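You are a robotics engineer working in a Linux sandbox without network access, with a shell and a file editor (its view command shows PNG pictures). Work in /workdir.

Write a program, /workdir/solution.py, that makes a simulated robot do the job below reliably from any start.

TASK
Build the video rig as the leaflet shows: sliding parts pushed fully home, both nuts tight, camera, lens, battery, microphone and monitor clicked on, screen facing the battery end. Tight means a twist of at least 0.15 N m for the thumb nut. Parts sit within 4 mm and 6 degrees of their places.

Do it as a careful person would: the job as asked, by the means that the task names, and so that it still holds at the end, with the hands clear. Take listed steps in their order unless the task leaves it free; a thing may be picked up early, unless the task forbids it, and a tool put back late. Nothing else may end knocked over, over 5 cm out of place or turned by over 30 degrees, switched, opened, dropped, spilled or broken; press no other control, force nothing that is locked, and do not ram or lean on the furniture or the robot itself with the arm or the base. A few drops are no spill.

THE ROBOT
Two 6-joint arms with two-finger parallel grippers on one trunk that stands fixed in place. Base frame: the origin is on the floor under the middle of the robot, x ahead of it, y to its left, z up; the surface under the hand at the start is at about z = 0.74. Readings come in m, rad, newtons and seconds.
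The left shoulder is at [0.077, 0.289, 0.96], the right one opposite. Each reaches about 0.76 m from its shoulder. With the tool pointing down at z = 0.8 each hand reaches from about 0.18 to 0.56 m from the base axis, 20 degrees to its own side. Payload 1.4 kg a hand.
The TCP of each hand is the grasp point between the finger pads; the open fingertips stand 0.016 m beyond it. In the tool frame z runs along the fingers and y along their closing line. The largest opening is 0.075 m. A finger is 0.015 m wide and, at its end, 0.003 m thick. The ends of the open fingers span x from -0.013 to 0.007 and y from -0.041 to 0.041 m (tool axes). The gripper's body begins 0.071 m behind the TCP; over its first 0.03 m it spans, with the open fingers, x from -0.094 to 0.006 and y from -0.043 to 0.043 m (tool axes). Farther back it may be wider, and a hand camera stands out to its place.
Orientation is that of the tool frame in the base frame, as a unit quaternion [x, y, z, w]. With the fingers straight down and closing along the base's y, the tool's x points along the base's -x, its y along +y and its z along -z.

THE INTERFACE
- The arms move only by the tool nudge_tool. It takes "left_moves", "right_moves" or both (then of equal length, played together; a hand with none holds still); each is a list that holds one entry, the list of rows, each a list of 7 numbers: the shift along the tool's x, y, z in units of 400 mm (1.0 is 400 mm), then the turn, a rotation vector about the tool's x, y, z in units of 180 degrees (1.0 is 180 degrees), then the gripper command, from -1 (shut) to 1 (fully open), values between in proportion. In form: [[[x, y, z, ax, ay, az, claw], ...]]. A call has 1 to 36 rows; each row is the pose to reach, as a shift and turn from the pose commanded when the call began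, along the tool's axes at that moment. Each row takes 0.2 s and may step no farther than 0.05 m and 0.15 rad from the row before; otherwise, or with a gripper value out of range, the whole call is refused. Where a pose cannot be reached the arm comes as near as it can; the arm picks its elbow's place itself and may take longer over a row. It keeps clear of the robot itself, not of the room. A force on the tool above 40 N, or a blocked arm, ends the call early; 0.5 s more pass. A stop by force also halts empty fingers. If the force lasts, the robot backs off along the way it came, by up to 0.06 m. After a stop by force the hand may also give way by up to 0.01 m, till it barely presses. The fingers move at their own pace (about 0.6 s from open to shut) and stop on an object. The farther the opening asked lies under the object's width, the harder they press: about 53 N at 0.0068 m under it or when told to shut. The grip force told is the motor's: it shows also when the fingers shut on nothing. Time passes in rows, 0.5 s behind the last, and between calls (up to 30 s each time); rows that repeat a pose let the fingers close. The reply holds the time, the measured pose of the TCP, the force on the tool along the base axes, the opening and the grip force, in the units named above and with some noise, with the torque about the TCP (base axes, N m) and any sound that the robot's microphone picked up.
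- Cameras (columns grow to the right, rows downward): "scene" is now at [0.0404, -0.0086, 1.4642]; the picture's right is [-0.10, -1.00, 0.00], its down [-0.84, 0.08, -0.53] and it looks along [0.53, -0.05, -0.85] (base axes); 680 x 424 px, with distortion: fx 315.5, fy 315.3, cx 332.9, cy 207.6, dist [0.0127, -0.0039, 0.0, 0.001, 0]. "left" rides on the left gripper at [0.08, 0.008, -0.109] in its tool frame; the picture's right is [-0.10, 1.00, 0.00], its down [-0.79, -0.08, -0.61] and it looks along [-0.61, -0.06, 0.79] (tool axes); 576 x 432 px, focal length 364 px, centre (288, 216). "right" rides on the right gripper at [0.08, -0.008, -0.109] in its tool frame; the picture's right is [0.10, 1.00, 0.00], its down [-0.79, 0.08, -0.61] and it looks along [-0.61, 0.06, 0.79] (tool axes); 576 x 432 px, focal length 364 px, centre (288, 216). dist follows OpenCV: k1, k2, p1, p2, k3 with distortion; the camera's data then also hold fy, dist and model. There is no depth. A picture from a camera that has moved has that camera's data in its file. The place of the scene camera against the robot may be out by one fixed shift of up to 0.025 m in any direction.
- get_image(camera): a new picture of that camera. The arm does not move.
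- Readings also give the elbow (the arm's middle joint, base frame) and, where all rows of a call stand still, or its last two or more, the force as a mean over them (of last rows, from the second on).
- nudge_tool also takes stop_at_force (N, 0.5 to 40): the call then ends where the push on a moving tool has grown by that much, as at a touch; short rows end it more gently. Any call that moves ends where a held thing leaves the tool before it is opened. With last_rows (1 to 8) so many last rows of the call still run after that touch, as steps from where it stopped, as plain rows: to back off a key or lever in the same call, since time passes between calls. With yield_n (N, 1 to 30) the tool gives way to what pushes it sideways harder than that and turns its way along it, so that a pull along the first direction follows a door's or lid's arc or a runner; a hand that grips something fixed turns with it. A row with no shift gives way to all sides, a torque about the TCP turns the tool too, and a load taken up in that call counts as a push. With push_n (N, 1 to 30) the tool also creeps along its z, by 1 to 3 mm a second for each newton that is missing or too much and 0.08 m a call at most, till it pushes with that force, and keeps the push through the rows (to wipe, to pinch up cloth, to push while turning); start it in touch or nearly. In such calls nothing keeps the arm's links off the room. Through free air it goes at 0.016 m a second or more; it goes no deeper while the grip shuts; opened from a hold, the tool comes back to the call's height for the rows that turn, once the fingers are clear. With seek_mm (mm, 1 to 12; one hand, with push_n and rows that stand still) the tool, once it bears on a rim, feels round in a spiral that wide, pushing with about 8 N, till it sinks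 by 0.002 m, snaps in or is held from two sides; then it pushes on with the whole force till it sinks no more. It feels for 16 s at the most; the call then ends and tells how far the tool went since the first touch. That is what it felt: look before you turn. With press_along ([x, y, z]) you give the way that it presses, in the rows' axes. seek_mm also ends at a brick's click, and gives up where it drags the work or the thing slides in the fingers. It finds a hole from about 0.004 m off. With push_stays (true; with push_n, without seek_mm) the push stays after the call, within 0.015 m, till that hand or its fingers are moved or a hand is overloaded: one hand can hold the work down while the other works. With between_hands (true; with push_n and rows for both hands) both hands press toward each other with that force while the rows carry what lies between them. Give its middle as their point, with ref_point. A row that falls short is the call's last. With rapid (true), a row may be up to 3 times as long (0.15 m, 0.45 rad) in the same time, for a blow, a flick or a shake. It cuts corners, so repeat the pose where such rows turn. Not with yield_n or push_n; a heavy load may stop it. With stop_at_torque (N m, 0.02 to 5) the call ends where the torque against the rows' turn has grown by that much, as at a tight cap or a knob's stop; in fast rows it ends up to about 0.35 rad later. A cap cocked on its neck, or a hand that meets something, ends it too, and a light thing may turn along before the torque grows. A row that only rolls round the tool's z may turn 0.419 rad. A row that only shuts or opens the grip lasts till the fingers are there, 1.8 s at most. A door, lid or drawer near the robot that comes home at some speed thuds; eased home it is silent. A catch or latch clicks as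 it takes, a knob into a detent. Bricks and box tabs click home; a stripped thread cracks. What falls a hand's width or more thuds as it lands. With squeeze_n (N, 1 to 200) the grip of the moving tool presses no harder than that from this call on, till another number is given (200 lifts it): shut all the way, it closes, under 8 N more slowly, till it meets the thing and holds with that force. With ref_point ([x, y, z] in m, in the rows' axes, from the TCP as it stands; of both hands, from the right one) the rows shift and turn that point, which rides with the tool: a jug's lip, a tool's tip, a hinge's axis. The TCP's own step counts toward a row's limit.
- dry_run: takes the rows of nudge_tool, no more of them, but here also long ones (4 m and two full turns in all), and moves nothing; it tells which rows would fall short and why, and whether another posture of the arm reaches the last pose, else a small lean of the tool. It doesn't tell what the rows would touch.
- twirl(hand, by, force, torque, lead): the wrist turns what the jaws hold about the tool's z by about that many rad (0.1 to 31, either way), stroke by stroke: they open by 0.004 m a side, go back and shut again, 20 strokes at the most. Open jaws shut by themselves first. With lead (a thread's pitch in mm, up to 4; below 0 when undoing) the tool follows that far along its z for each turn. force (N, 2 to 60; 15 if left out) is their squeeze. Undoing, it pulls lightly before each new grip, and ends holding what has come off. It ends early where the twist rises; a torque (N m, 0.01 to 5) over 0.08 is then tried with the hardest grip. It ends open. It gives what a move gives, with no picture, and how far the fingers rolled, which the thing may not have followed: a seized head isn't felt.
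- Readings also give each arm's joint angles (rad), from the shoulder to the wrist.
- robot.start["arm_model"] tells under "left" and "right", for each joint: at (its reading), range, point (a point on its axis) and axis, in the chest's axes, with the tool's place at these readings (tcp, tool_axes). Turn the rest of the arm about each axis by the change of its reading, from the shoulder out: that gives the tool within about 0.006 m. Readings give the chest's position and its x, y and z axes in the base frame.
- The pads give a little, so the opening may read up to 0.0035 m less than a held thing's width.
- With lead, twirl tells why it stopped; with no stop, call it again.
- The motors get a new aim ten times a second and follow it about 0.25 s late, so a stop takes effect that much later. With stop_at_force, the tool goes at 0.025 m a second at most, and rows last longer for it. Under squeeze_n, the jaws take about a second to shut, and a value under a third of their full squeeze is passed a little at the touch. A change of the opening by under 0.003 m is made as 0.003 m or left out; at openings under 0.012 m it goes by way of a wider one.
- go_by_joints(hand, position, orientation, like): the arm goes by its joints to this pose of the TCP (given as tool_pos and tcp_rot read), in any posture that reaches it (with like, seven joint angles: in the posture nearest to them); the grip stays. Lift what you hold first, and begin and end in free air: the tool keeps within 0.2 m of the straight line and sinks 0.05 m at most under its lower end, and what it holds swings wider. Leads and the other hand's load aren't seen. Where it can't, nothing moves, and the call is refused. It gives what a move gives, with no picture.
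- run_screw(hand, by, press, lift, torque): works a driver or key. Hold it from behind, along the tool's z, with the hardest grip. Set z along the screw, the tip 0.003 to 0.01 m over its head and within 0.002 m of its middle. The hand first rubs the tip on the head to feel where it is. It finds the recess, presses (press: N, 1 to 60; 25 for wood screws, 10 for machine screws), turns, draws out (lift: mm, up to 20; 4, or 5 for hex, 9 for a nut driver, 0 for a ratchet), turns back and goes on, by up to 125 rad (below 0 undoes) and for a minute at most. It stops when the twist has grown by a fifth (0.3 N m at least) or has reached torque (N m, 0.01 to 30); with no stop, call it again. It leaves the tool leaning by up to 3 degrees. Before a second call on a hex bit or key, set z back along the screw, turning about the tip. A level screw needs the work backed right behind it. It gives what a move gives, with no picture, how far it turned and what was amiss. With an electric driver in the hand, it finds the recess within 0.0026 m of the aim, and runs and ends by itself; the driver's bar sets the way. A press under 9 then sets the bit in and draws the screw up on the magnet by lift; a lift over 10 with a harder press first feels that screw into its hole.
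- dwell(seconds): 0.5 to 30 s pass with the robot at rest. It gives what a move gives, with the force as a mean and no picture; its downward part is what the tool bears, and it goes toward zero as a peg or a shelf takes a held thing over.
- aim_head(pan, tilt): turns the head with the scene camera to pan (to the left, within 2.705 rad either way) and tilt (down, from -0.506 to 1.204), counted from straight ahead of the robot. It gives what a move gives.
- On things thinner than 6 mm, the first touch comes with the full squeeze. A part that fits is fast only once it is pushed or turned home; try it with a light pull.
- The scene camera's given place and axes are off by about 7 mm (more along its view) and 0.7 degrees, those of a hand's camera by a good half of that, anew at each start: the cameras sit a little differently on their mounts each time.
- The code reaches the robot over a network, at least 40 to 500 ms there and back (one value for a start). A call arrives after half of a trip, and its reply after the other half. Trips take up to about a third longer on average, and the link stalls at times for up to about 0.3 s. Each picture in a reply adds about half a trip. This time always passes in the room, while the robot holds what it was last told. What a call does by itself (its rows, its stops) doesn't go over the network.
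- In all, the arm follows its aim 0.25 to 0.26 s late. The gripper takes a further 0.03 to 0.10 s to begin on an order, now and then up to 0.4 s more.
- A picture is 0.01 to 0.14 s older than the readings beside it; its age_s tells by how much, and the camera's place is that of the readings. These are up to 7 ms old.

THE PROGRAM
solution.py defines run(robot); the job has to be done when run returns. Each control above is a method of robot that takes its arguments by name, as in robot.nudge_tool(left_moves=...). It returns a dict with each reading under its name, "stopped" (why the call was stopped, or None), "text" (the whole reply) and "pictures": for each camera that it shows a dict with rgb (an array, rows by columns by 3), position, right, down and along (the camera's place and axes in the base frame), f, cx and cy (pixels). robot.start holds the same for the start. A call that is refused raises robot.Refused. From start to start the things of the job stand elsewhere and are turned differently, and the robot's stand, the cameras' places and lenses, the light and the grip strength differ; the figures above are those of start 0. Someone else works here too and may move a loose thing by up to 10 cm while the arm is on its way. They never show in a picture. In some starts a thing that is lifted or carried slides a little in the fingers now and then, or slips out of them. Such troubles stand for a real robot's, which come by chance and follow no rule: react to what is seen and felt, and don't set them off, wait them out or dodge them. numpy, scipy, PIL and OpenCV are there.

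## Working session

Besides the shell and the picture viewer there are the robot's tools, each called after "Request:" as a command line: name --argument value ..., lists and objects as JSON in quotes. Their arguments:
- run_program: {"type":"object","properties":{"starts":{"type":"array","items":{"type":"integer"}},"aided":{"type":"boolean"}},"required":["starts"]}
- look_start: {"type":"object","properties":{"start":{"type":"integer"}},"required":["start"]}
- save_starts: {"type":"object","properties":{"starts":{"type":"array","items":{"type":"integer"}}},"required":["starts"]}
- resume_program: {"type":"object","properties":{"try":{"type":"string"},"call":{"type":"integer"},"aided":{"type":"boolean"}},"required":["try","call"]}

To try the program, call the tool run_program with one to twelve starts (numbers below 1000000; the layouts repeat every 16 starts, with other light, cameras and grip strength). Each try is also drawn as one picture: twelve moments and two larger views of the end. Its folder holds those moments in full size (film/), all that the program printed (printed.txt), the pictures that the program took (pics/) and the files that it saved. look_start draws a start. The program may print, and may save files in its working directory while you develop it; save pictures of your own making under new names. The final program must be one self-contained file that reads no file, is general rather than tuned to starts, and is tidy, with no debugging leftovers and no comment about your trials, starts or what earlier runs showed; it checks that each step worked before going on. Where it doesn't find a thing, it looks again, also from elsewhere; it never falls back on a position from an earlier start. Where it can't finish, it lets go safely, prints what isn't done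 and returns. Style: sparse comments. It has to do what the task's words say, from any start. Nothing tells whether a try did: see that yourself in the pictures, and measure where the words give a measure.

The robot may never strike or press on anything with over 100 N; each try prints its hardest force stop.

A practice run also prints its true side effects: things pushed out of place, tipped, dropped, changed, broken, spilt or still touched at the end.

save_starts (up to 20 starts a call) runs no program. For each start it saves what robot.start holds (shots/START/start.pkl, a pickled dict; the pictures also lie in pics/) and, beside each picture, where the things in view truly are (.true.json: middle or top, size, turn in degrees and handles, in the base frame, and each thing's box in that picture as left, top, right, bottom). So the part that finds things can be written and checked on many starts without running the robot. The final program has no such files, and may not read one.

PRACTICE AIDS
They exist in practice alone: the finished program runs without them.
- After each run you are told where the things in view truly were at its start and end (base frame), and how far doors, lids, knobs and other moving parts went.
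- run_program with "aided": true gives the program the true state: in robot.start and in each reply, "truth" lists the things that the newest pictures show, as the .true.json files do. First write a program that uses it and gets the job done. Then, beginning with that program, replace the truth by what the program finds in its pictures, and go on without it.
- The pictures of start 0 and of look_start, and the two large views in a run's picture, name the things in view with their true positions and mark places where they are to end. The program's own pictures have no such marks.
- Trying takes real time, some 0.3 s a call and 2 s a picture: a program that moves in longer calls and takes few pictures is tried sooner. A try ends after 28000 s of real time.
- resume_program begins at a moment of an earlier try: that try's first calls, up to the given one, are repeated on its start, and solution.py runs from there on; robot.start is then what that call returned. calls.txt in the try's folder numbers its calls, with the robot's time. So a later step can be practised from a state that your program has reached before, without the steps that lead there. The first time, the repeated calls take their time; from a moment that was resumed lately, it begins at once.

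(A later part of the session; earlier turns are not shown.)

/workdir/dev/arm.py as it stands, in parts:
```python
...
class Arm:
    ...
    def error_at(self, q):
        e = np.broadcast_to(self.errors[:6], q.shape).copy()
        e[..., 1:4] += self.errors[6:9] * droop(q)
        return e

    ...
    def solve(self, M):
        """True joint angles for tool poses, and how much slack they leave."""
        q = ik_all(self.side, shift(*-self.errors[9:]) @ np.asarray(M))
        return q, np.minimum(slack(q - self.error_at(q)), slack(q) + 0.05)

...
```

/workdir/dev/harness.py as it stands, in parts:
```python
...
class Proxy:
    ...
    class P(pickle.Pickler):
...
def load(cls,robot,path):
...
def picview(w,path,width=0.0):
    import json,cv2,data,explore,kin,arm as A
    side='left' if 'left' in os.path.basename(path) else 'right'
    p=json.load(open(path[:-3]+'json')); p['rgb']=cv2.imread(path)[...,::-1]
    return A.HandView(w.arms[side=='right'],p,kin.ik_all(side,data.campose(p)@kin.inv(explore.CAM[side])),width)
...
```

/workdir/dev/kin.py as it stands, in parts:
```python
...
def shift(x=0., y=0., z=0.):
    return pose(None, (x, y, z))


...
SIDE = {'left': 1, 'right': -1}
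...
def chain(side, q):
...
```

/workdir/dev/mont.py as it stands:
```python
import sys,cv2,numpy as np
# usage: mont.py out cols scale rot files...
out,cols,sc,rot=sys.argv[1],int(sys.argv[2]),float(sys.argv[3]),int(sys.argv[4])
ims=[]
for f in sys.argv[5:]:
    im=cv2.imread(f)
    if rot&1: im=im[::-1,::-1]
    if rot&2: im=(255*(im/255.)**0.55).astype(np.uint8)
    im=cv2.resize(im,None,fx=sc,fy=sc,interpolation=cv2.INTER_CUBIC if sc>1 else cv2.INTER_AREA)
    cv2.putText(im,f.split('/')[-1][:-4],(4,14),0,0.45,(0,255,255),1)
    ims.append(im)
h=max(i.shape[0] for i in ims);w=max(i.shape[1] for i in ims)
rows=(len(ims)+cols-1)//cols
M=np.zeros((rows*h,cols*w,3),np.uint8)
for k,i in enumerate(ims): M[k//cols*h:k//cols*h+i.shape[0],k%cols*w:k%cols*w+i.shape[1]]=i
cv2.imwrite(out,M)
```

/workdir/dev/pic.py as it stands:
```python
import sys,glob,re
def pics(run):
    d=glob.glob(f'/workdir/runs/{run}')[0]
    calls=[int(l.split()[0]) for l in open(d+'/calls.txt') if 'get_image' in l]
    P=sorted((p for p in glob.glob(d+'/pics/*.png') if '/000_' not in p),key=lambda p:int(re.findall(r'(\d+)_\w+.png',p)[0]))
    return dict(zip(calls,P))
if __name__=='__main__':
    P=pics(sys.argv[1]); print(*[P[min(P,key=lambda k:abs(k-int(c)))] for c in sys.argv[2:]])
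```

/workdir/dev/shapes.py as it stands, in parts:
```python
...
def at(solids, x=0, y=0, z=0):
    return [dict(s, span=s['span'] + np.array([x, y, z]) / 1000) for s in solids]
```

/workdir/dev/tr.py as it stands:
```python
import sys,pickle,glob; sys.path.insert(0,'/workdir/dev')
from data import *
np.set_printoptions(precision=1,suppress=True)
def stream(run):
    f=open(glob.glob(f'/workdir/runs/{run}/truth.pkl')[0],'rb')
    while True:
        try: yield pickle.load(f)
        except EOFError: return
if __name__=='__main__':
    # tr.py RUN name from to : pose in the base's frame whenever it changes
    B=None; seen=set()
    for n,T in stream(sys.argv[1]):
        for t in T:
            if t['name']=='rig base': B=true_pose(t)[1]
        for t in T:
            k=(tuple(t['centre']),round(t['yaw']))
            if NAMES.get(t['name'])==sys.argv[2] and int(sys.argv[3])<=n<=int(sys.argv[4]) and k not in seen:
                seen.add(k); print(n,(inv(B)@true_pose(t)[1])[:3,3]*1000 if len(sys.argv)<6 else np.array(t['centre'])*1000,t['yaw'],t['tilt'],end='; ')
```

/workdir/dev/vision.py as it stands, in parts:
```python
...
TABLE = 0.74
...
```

View /workdir/tmp/m.png

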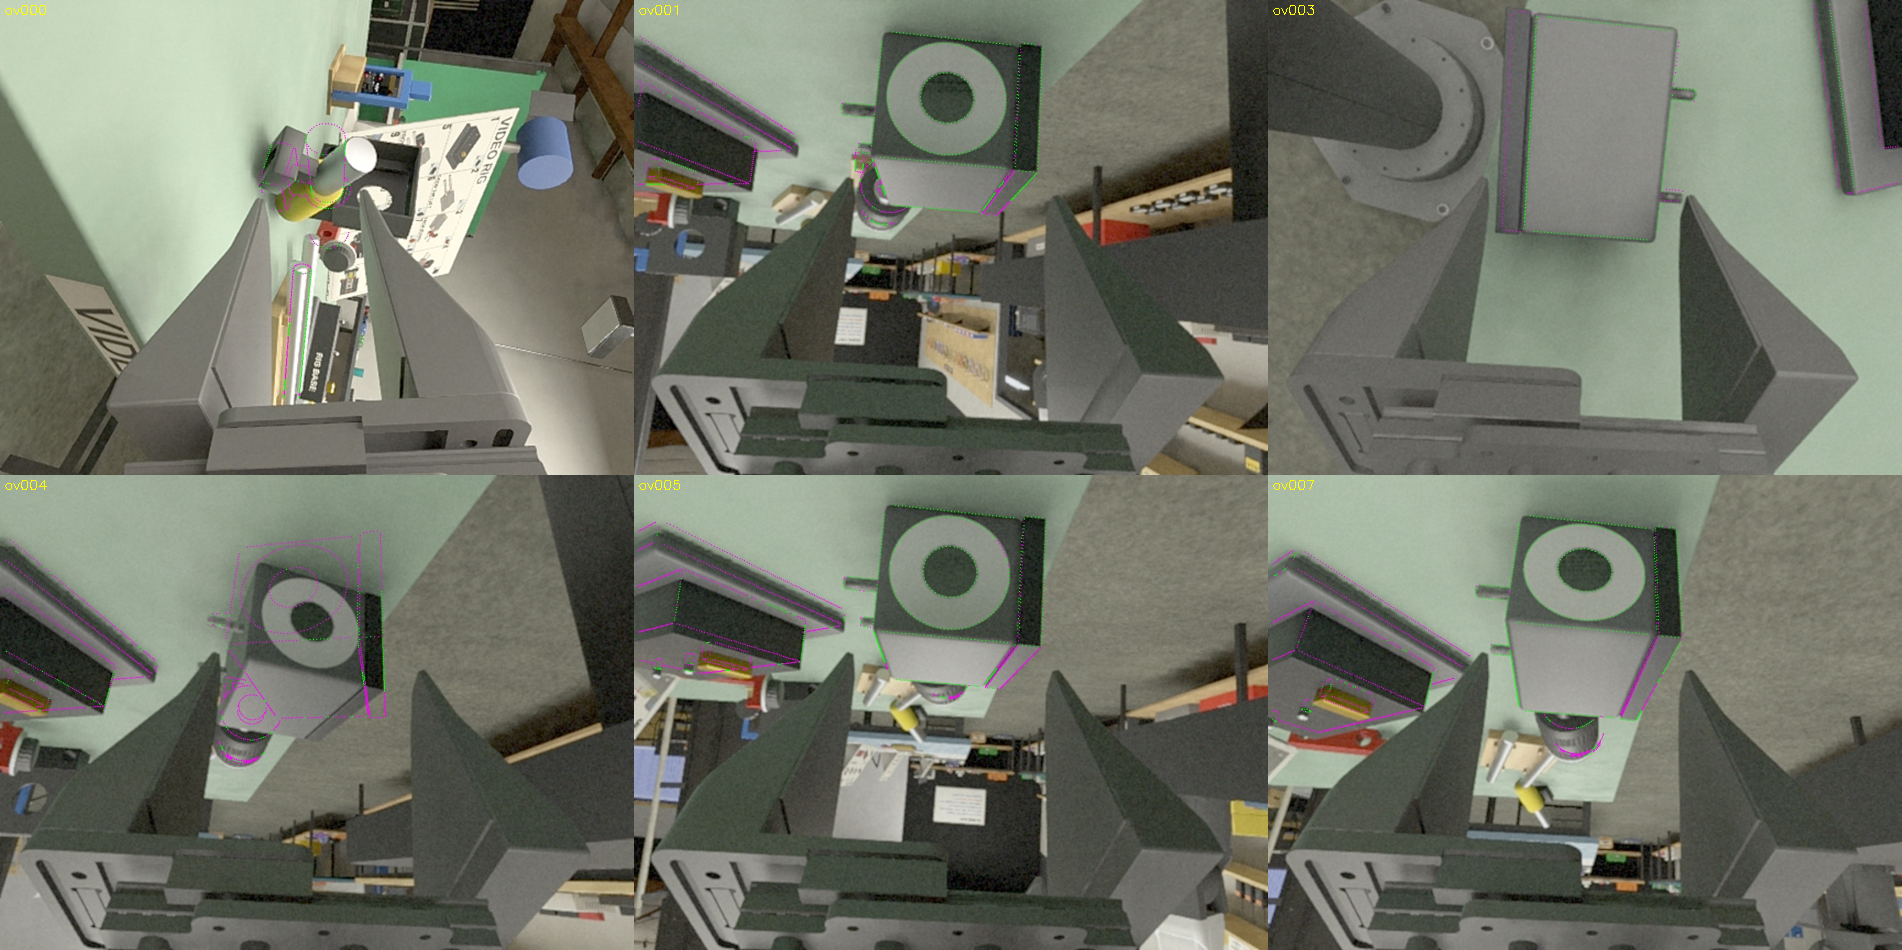

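```bash
cd /workdir/runs; f(){ awk -v a=$2 -v b=$3 '$1>=a && $1<=b' 039_start$1/log.txt | grep -vE "$4" | cut -c1-125; }; f 61 494 660 "\[ov|hold|weight|grip|down"; echo ...; grep -E "^[0-9]+ (battery|nut|plate|mic|monitor) (left|right)" 039_start61/log.txt | tail -5; echo == 55; f 55 480 570 "\[ov|hold|weight|push"; echo == 62; f 62 260 420 "\[ov|hold|weight|push|host|rig"
```

```text
494   rig 0.61 0.86 446 [-2.5 -2.   2.9 15.4  1.8 -4.7] 1
494   fitted matte 0.71 0.92 1.00 depth 58.8 of 60.2 [ -1.3   0.5  -3.1 -10.9  -5.6   1.1]
494 DONE matte real 2417 cpu 101 mem 380 sim 1146
494 battery right 1.8 [ 325. -425.  740.] 45
496 TEXT  row 23 (row 23: the arm would meet the robot's body; short by 0.005 m and 0.052 rad) 33
496 TROUBLE the right arm would meet the robot's body
497 battery right 2.5 [ 346.2 -266.2  756. ] 0
500   see battery 0.61 1.00 [ 0.9  0.7 -0.9  4.  -1.7  1.3] [-0.013, -0.013, -0.011]
515   see battery 0.64 1.00 [ 0.3 -0.2  2.2 -3.5 -3.4  2.4] [-0.004, -0.007, -0.005]
515 battery left 1.5 [490. 340. 740.] 45
518 TEXT  row 32 (row 32: the arm would meet the robot's body; short by 0.01 m and 0.017 rad) 36
519 TEXT  row 1 (row 1: the arm would meet the robot's body; short by 0.011 m and 0.017 rad) 4
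520   see battery 0.50 1.00 [-5.2 11.7  2.8 16.   7.8 25.3] [0.043, 0.043, 0.045]
520 TROUBLE the battery lies the other way round
521 battery right 2.5 [ 346.2 -266.2  756. ] 0
526   see battery 0.25 1.00 [  2.1  -1.3 -11.8 -36.8   0.6  -3.2] [-0.017, 0.015, -0.019]
526 TROUBLE the battery is not where it was
533   found battery [ 322.7 -245.2  756. ] was [ 313.6 -250.7  756. ] [1. 0. 0.]
533 battery left 1.5 [310. 445. 740.] 45
536 TEXT  row 31 (row 31: the arm would meet the robot's body; short by 0.003 m and 0.0 rad) 36
537 TEXT  row 1 (row 1: the arm would meet the robot's body; short by 0.014 m and 0.017 rad) 4
538   see battery 0.00 1.00 [-0.4 -3.2  5.5 66.3 -5.5 -9.9] [0.026, 0.028, 0.036]
538 TROUBLE the battery is not where it was
547   found battery [ 322.7 -244.3  756. ] was [ 322.7 -245.2  756. ] [1. 0. 0.]
547 battery right 2.5 [ 346.2 -266.2  756. ] 0
550   see battery 0.66 1.00 [-0.2  0.2 -1.7 -3.7  1.3  1. ] [-0.004, -0.001, -0.01]
564   see battery 0.64 1.00 [ 0.3 -0.4  0.7 -2.7  1.6  2.8] [-0.003, -0.002, -0.009]
564 battery right 2.5 [ 346.2 -266.2  756. ] 0
567   see battery 0.64 1.00 [-0.1 -0.1 -0.4 -2.5  1.6  1.5] [-0.005, -0.002, -0.01]
582   see battery 0.64 1.00 [0.1 0.2 1.8 2.5 2.1 3. ] [-0.003, -0.001, -0.01]
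582 battery right 2.5 [ 346.2 -266.2  756. ] 0
585   see battery 0.64 1.00 [-0.1 -0.5 -0.6 -3.5  1.3  2.7] [-0.004, -0.002, -0.01]
599   see battery 0.64 1.00 [ 0.1 -0.1  1.8  1.9  2.6  3.1] [-0.005, -0.001, -0.01]
599 battery right 2.5 [ 346.2 -266.2  756. ] 0
602   see battery 0.64 1.00 [-0.2  0.1 -0.7 -1.9  1.7  1.7] [-0.004, -0.002, -0.009]
617   see battery 0.64 1.00 [0.2 0.1 1.  0.6 1.7 2.2] [-0.004, -0.002, -0.01]
617 battery right 2.5 [ 346.2 -266.2  756. ] 0
620   see battery 0.64 1.00 [-0.  -0.3 -1.3 -3.5  0.6  1.5] [-0.003, -0.0, -0.009]
635   see battery 0.65 1.00 [-0.  -0.3  0.6  1.4  1.9  2.9] [-0.006, -0.003, -0.01]
635 battery right 2.5 [ 346.2 -266.2  756. ] 0
638   see battery 0.65 1.00 [-0.2  0.1 -0.3 -2.5  1.8  2.2] [-0.005, -0.002, -0.01]
653   see battery 0.64 1.00 [0.3 0.  1.9 0.4 1.9 2.1] [-0.006, -0.002, -0.011]
653 battery right 2.5 [ 346.2 -266.2  756. ] 0
656   see battery 0.64 1.00 [-0.2 -0.4 -1.2 -3.8  1.1  2.1] [-0.003, -0.001, -0.01]
...
1257 battery right 2.5 [ 346.2 -266.2  756. ] 0
1275 battery right 2.5 [ 346.2 -266.2  756. ] 0
1293 battery right 2.5 [ 346.2 -266.2  756. ] 0
1311 battery right 2.5 [ 346.2 -266.2  756. ] 0
1329 battery right 2.5 [ 346.2 -266.2  756. ] 0
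== 55
480   rig 0.79 0.94 296 [ 0.6  0.1  1.7  1.  -2.3  3.2] 1
480   fitted battery 0.84 0.86 0.83 depth 12.8 of 11.3 [ 0.1  0.4 -1.5  1.8  1.8 -2.3]
480 DONE battery real 2360 cpu 98 mem 369 sim 988
480 filter left 0.4 False 12
484   see filter 0.29 1.00 [ -1.3  -7.1   1.1  26.3 -40.5 -67.8] []
484 TROUBLE the filter is not where it was
492   not found filter [519.2 466.5 794.9] was [519.2 466.5 794.9] [0. 0. 1.]
527   not found filter [519.2 466.5 794.9] was [519.2 466.5 794.9] [0. 0. 1.]
534   not found filter [519.2 466.5 794.9] was [519.2 466.5 794.9] [0. 0. 1.]
569   not found filter [519.2 466.5 794.9] was [519.2 466.5 794.9] [0. 0. 1.]
569 filter left 0.6 False 24
== 62
260   fitted focus 0.75 0.85 1.00 depth 134.0 of 135.0 [ -1.   -0.2  -0.1  -1.  -15.4   0.3]
260 DONE focus real 1400 cpu 75 mem 370 sim 598
264   see camera 0.49 1.00 [-1.8  3.5 -4.7  0.6  2.8 -3.6] [0.054]
264 TROUBLE the camera lies the other way round
268   see camera 0.59 1.00 [-0.7 -3.5  0.2  1.2  2.2 -4.4] [-0.024]
272   grip camera 69.8 70.0 [-0.   0.9  0.4]
280   down [ 0.5 -1.5  0.9 -0.8  9.4 17. ]
284   see camera 0.45 1.00 [ 0.4 -0.9 -0.6 -6.1 11.1  2.7] [0.193]
284 TROUBLE the camera lies the other way round
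287   see camera 0.63 1.00 [-3.5 -0.  -3.6  1.   1.   3.4] [-0.023]
289   see camera 0.59 1.00 [-2.9 -1.5 -0.1 -3.8 -0.6  3.7] [-0.025]
292   grip camera 57.9 58.0 [-0.1  0.3  0.2]
299   down [-1.8  1.3  1.3  4.9  8.7  5.8]
303   see camera 0.70 1.00 [ 0.1 -0.1  2.2  3.3  2.2  0.7] [-0.019]
306   see camera 0.70 1.00 [ 0.2 -0.9  1.4  1.6 15.7  0.3] [-0.015]
311   grip camera 57.9 58.0 [-0.  -0.1 -0.5]
337 TEXT heard: snap 4
342   fitted camera 0.75 0.98 1.00 depth 6.2 of 6.5 [ 0.9 -0.1  0.3  2.2 13.5 -2.8]
342 DONE camera real 1801 cpu 81 mem 370 sim 784
342 TROUBLE there is no way to take the lens
348   found lens [196.7  39.2 764.2] was [192.1  44.6 770. ] [0. 0. 1.]
348 lens left 4.1 [311.5 475.  764.2] 15
353   see lens 0.36 0.70 [ -1.9  -6.5   7.2  -9.8  13.7 -25.7] [-0.001]
355   see lens 0.49 0.69 [-2.8  0.7  3.1 -4.6 26.3  8.8] [0.003]
357 TEXT  row 2 (row 2: the arm would meet the robot's body; short by 0.004 m and 0.0 rad) 11
358 TEXT  row 1 (row 1: the arm would meet the robot's body; short by 0.025 m and 0.035 rad) 8
358 TROUBLE the left arm would meet the robot's body
359 TROUBLE there is no way to take the lens
369   not found lens [191.8  39.8 770. ] was [191.8  39.8 770. ] [0. 0. 1.]
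404   found lens [195.4  41.1 764.2] was [191.8  39.9 770. ] [0. 0. 1.]
404 lens left 4.2 [311.5 475.  764.2] 30
409   see lens 0.24 0.65 [ -1.8  -9.6  -4.3   6.    1.8 -13.3] [0.004]
409 TROUBLE the lens is not where it was
416   not found lens [195.4  41.1 764.2] was [195.4  41.1 764.2] [0. 0. 1.]
```

```bash
cd /workdir/runs; f(){ awk -v a=$2 -v b=$3 '$1>=a && $1<=b' 039_start$1/log.txt | grep -vE "$4" | cut -c1-135; }; f 63 827 960 "weight"; cd ../dev; python tr.py 039_start63 mic 828 960 w; echo; cd ../runs; f 60 520 527 "weight"; f 58 206 210 xx
```

```text
827   rig 0.68 0.92 526 [-1.8 -0.8  0.8 -6.3 16.8  3. ] 1
827   fitted nut 0.66 0.82 1.00 depth 9.5 of 8.8 [-0.7  0.3 -0.7 -2.1 -4.2  0. ]
827     [ov64]
827 DONE nut real 5508 cpu 132 mem 369 sim 2170
827 mic right 2.2 [ 243.5 -146.5  740. ] 17
830   see mic 0.61 0.81 [ 5.7 -0.1 -1.8 -8.  10.8 -9.5] []
832   see mic 0.61 0.74 [ 4.3 -0.6 -1.  -7.2  6.2 -9.4] []
836   grip mic 18.7 19.8 [0.1 0.2 0.1]
838   hold mic 0.76/0.90 0.76/0.90 0.76/0.90 231 [-1.2  0.   0.3 -3.9 -7.6  4.2]
840   hold mic 0.65/0.93 0.66/0.93 0.66/0.93 231 [-1.3  0.1  0.4 -2.6 -7.9  3.1]
842 TEXT the right forearm leant on something, up to 13 N 12
843 TEXT the right forearm leant on something, up to 17 N 6
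843   down [  5.8  -1.9  13.7 -31.9 -58.3  10.1]
843 TROUBLE the mic does not get down
844 TEXT the right forearm leant on something, up to 18 N 3
845 TEXT the right forearm leant on something, up to 16 N 4
846   hold mic 0.59/0.92 0.59/0.92 0.59/0.92 231 [ -1.3   0.1   0.4  -3.2 -15.3   3.3]
849   hold mic 0.76/0.93 0.76/0.93 0.76/0.93 231 [-1.1  0.   0.2 -0.8 -8.6  3. ]
852   down [ 1.5 -0.4  2.3 -6.4  0.7  5.5]
856   see mic 0.64 0.71 [ -1.4  -1.6   0.   -8.9   0.1 -26.6] []
856 mic right 2.3 [ 241.5 -143.5  740. ] 34
859   see mic 0.74 0.77 [ -2.3  -0.5   1.3  -3.9  -2.  -14.3] []
862   grip mic 19.0 19.8 [-0.  -0.5  1.3]
864   hold mic 0.70/0.95 0.70/0.95 0.70/0.95 241 [ 0.5  0.   0.1  2.9 -4.8 -0.1]
867   hold mic 0.62/0.93 0.61/0.93 0.61/0.93 240 [ 0.4  0.1  0.4  5.2 -4.2  1.1]
869 TEXT the right forearm leant on something, up to 22 N 12
869 TROUBLE the right arm stopped in row 5 (right hand): the arm was blocked; the commanded pose is now the measured one
872   hold mic 0.58/0.89 0.57/0.89 0.57/0.89 240 [ 0.2  0.1  0.6  2.6 -5.9 -0.1]
876   hold mic 0.75/0.90 0.75/0.90 0.75/0.90 240 [ 0.4  0.   0.3  5.6 -2.8  0.1]
879   down [-2.2 -0.6  0.6 -9.3 -1.6 -8.1]
883   see mic 0.61 0.77 [  1.2   0.3   0.5  -9.6  -0.5 -12. ] []
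883 mic right 3.2 [ 300.8 -270.3  755.5] 2
886   see mic 0.53 0.77 [-2.1 -1.3  0.5 -2.1 10.1 10.6] []
891   grip mic 29.6 30.0 [ 0.8  1.2 -0.4]
893   hold mic 0.73/0.85 0.73/0.85 0.73/0.85 177 [  1.7   0.    0.4  10.8  -0.3 -13. ]
896   hold mic 0.77/0.84 0.77/0.84 0.77/0.84 177 [  1.6  -0.1   0.5  10.2   1.  -12.3]
899   down [ 1.8  0.1  0.2 -2.4 -2.1  5. ]
903   see mic 0.48 0.77 [  0.2  -0.7   1.3 -11.3   0.9   7.1] []
903     [ov65]
903 mic left 2.0 [319.2 265.  740. ] 17
908   see mic 0.65 0.76 [  3.5   2.   -2.    6.2 -13.6  -9.3] []
912   grip mic 19.0 19.8 [ 0.  -0.5  0.5]
914   hold mic 0.78/0.94 0.78/0.95 0.78/0.95 238 [  0.7   0.2   0.9   2.4 -10.6  -4.2]
916 TEXT the left forearm leant on something, up to 6 N 18
917   hold mic 0.68/0.94 0.68/0.94 0.68/0.94 237 [  0.6   0.2   1.5  -5.5 -11.1  -4.1]
919 TEXT the left forearm leant on something, up to 17 N 12
920 TEXT the left forearm leant on something, up to 22 N 6
920   down [  8.5   8.2  22.4  24.5 -48.1 -28.7]
920 TROUBLE the mic does not get down
921 TEXT the left forearm leant on something, up to 23 N 3
922 TEXT the left forearm leant on something, up to 23 N 5
923   hold mic 0.67/0.95 0.68/0.93 0.68/0.94 239 [ 0.7  0.1  1.3 -3.  -7.7 -1.6]
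925   hold mic 0.78/0.92 0.78/0.92 0.78/0.92 238 [  0.7   0.2   0.9   2.9 -10.6  -4.2]
928   down [ 1.2  1.1  0.4 -1.6 -4.4  4.3]
932   see mic 0.68 0.76 [ -0.3   0.3  -2.4  -8.8  -4.1 -20.7] []
932 mic left 2.5 [319.2 265.  740. ] 17
936   see mic 0.56 0.84 [ -6.3  -0.9   1.8   5.3 -10.6   7.8] []
938   see mic 0.56 0.85 [-3.6 -1.   0.7  4.8 -3.2  8.6] []
942   grip mic 19.0 19.8 [-0.6 -0.1  0.2]
944   hold mic 0.75/0.71 0.75/0.71 0.76/0.72 147 [ 0.3  0.2  0.1  1.9 -0.8 -0.8]
946   hold mic 0.71/0.72 0.70/0.72 0.71/0.72 150 [ 0.1  0.1  0.8  3.8 -6.2 -1.2]
948 TEXT the left forearm leant on something, up to 7 N 12
949 TEXT the left forearm leant on something, up to 14 N 6
949   down [ -5.3   0.4   9.7  -6.8  33.  -15.7]
950 TEXT the left forearm leant on something, up to 13 N 3
953   see mic 0.06 0.84 [-7.  -4.   4.3 11.2  3.2 -4.5] []
953     [ov66]
953 TROUBLE the mic is not where it was
828 [ 366. -381.  755.] -106.0 92; 836 [ 367. -381.  755.] -105.0 91; 837 [ 371. -382.  791.] -105.0 92; 839 [ 250. -140.  801.] -134.0 0; 842 [ 250. -140.  782.] -134.0 2; 843 [ 247. -142.  779.] -133.0 3; 845 [ 245. -142.  814.] -133.0 4; 847 [ 345. -216.  836.] 21.0 99; 848 [ 459. -249.  794.] 66.0 92; 851 [ 459. -249.  761.] 67.0 92; 852 [ 462. -249.  756.] 67.0 91; 854 [ 461. -249.  755.] 67.0 92; 862 [ 462. -249.  755.] 66.0 92; 863 [ 459. -249.  790.] 67.0 93; 865 [ 293. -140.  851.] -137.0 61; 866 [ 249. -141.  802.] -157.0 1; 868 [ 247. -141.  802.] -157.0 0; 869 [ 251. -141.  781.] -157.0 1; 871 [ 249. -141.  816.] -157.0 1; 873 [ 249. -140.  816.] -157.0 1; 874 [ 413. -220.  821.] -8.0 100; 875 [ 457. -245.  791.] -1.0 93; 877 [ 458. -245.  792.] -1.0 93; 878 [ 459. -245.  759.] -1.0 93; 879 [ 455. -248.  755.] -1.0 92; 891 [ 456. -249.  755.] -2.0 92; 892 [ 453. -251.  786.]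 -2.0 91; 894 [ 326. -252.  791.] 147.0 91; 895 [ 309. -248.  790.] 178.0 92; 896 [ 309. -248.  789.] 178.0 92; 898 [ 309. -248.  758.] 179.0 92; 899 [ 307. -248.  755.] 179.0 92; 901 [ 308. -248.  755.] 179.0 92; 912 [ 308. -248.  755.] 178.0 92; 913 [ 309. -252.  867.] 179.0 93; 915 [442. 309. 856.] -5.0 40; 916 [312. 255. 806.] 2.0 1; 919 [321. 259. 800.] 2.0 2; 920 [320. 264. 791.] 0.0 5; 921 [320. 264. 790.] 0.0 5; 922 [315. 263. 822.] 0.0 4; 924 [313. 261. 790.] -113.0 93; 926 [312. 262. 789.] -113.0 93; 927 [314. 261. 759.] -113.0 93; 928 [310. 261. 756.] -113.0 92; 930 [311. 260. 755.] -113.0 92; 942 [312. 260. 755.] -113.0 91; 943 [315. 259. 792.] -113.0 92; 945 [314. 257. 804.] 0.0 1; 947 [314. 258. 804.] -1.0 1; 948 [315. 258. 779.] -1.0 2; 949 [311. 258. 777.] -2.0 2; 950 [310. 259. 778.] -2.0 1; 951 [304. 264. 765.] -4.0 26; 952 [305. 265. 765.] 7.0 29; 
522   down [ -1.4   2.2   1.1   2.3   2.2 -14.6]
525 TEXT  row 8 (row 8: the arm would meet the robot's body; short by 0.011 m and 0.0 rad) 12
525 TROUBLE the right arm would meet the robot's body
526 TEXT  row 1 (row 1: the arm would meet the robot's body; short by 0.008 m and 0.0 rad) 8
526 camera right 1.5 [ 325.  -334.9  740. ] 45
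206   rig 0.73 0.94 468 [ 0.6 -1.3  3.7 -9.8 -8.1 -1.3] 1
206   fitted rod 0.63 0.87 0.55 depth 65.0 of 65.0 [ 0.   0.1 -0.  -0.2 -1.7 -2.2]
206     [ov10]
206 DONE rod real 950 cpu 105 mem 369 sim 424
206 focus left 1.4 [315.5 506.6 753. ] 7
209   see focus 0.60 0.99 [-6.3 -3.6 -1.9 -4.4  3.8  0.8] []
209 TROUBLE the left arm cannot reach
209 focus left 1.5 [315.5 458.4 753. ] 38
```

```bash
cd /workdir/dev; export OMP_NUM_THREADS=1 OPENBLAS_NUM_THREADS=1; grep -c leant ../runs/03[679]_*/log.txt | grep -v ":0"; o(){ awk -v n=$2 '$1==n && /\[ov/' ../runs/039_start$1/log.txt | head -1 | sed -E 's/.*\[ov([0-9]+)\].*/\1/' | xargs printf "../runs/039_start$1/ov%03d.jpg"; }; python mont.py ../tmp/m.png 3 0.5 0 $(o 55 484) $(o 62 353) $(o 62 409) $(o 61 520) $(o 61 526) $(o 61 538); cat > t1.py <<'E'
import sys; sys.argv=['x']
from harness import *
from job import *
from pic import pics
for run,calls in (('039_start63',(840,867,917,946)),('039_start48',(51,))):
    w=load(Builder,None,f'/workdir/runs/{run}/ck_00survey.pkl'); P=pics(run)
    for c in calls:
        v=picview(w,P[min(P,key=lambda k:abs(k-c))],0.019); a=v.arm; q=v.read+a.error_at(v.read); T=shift(z=-0.022)@a.at(q); q=a.solve(T)[0]
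        M,p,ax=chain(a.side,q); print(run,c,np.degrees(np.arccos(-T[2,2])).round(),'p4',(p[3]-[0,0,TABLE])*1000,'p5',(p[4]-[0,0,TABLE])*1000,'R4x',-SIDE[a.side]*ax[4],'tx',T[:3,0],q)
E
python t1.py; sed -n '/^def agreement/,/^def preference/p' vision.py detect.py | head -40
```

```text
../runs/039_start50/log.txt:2
../runs/039_start63/log.txt:13
039_start63 840 75.0 p4 [ 371.9 -319.5  121.8] p5 [ 302.  -315.1   97.6] R4x [-0.3  0.   0.9] tx [ 0.7  0.7 -0. ] [-0.1  1.   2.1  1.3  0.9  1.8]
039_start63 867 78.0 p4 [ 387.  -284.   115.4] p5 [ 315.6 -287.5   95.9] R4x [-0.3 -0.   1. ] tx [ 0.6  0.8 -0.1] [0.  1.  2.  1.4 0.9 1.9]
039_start63 917 76.0 p4 [426.9 455.5 141.5] p5 [370.6 431.6  99.6] R4x [-0.5 -0.2  0.8] tx [-1. -0.  0.] [-0.4  1.1  1.7  1.4  0.5 -1. ]
039_start63 946 76.0 p4 [344.8 465.1 133.6] p5 [288.  432.1  99.3] R4x [-0.4 -0.2  0.9] tx [ 1.  0. -0.] [-0.5  1.   2.   1.2  0.6  2. ]
039_start48 51 78.0 p4 [214.2 498.5 121.9] p5 [256.3 552.6  93.8] R4x [-0.2 -0.3 -0.9] tx [ 0.1  1.  -0.1] [-0.9  0.9  2.4 -1.4  0.6 -1.8]
def agreement(view, model, M, others=()):
    """How much of a part shows at pose M, how well its colours agree, and how much of its rim is as expected."""
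    uv = patch_of(view, model, M)
    depth, body, _, _, paint, _ = view.cast(uv, [(model, M), *others])
    whole = np.isfinite(cast_rays(view.rays(uv), [(model, M)])[0])
    seen = view.class_at(uv)
    good, shown = AGREES[paint, seen], seen < len(CLASSES) - 1
    inside, ring = shown & (body == 0), shown & rim(whole.reshape(44, 44)).ravel()
    return inside.sum() / max(whole.sum(), 1), good[inside].sum() / max(inside.sum(), 1), \
        good[ring].sum() / max(ring.sum(), 1)


def preference(view, model, A, B, others=()):
```

View /workdir/tmp/m.png

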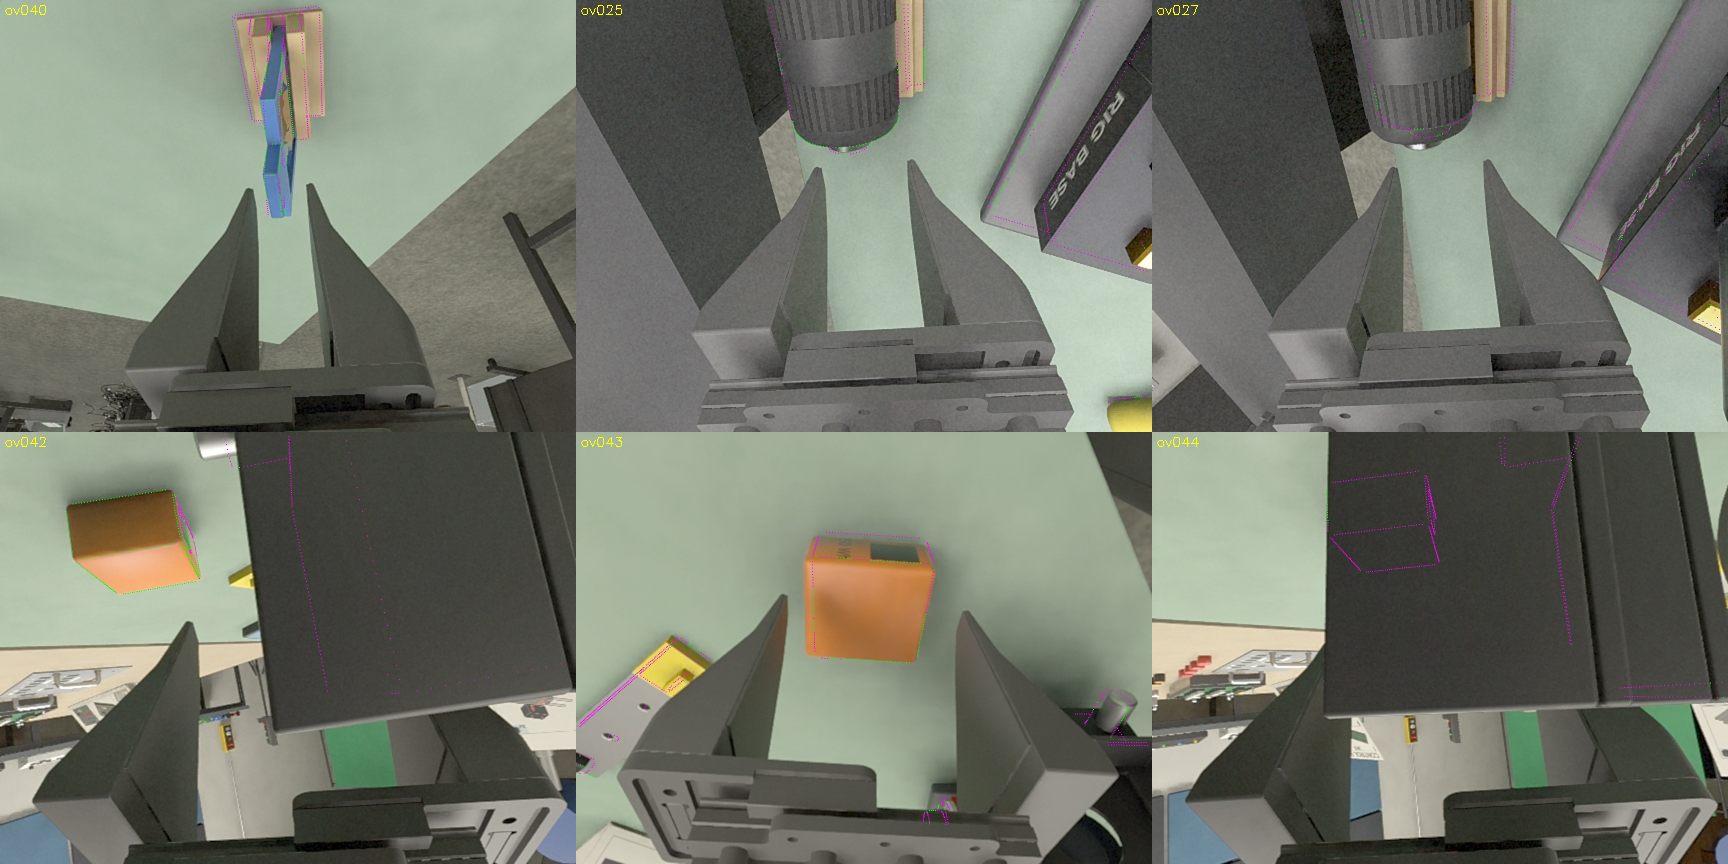

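```bash
cd /workdir/dev; wc -l *.py
```

```text
   236 arm.py
   194 build.py
    27 colstat.py
    27 crops.py
    49 data.py
   144 detect.py
    24 dettest.py
     4 ed.py
    69 explore.py
    17 fin.py
    57 geom.py
   151 grasps.py
   136 ground.py
    79 hand.py
    16 handview.py
    67 harness.py
   274 job.py
   160 kin.py
    37 kinfit.py
    12 kinfit0.py
    48 models.py
    16 mont.py
   168 motion.py
    12 nut.py
     8 pic.py
    30 pickviews.py
   206 plan.py
    24 plantest.py
    35 sdata.py
    49 shapes.py
    27 sitetest.py
   169 skills.py
    68 space.py
    27 survtest.py
     9 t1.py
    25 t2.py
    15 topv.py
    21 topview.py
    18 tr.py
   378 vision.py
    12 why.py
   270 world.py
  3415 total
## ctx 6: rod looked thin (mirrors table) -> swell nuisance in Fit. Entry: go by POSITION to contact first (force feed-forward drifts sideways in free air), then 2 N + 8 mm stir: captures 4-5 mm. seek_mm drifts 15 mm: don't use. Flex ~0.5 mm/N horizontally.
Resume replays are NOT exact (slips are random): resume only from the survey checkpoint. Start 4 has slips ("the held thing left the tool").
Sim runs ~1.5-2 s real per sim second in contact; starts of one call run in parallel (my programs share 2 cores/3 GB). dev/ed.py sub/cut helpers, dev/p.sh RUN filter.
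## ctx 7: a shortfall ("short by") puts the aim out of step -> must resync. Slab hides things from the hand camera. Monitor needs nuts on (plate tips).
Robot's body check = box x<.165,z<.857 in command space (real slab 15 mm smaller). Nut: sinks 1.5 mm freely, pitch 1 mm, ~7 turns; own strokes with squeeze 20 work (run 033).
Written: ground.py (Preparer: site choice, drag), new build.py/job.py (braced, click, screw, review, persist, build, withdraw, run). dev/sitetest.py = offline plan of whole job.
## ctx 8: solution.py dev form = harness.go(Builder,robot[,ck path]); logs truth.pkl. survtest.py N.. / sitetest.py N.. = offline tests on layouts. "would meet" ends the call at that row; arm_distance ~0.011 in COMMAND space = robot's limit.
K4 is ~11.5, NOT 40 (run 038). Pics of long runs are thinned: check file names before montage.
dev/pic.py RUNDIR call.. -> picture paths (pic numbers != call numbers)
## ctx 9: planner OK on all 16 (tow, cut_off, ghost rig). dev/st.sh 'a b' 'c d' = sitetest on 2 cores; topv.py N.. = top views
```

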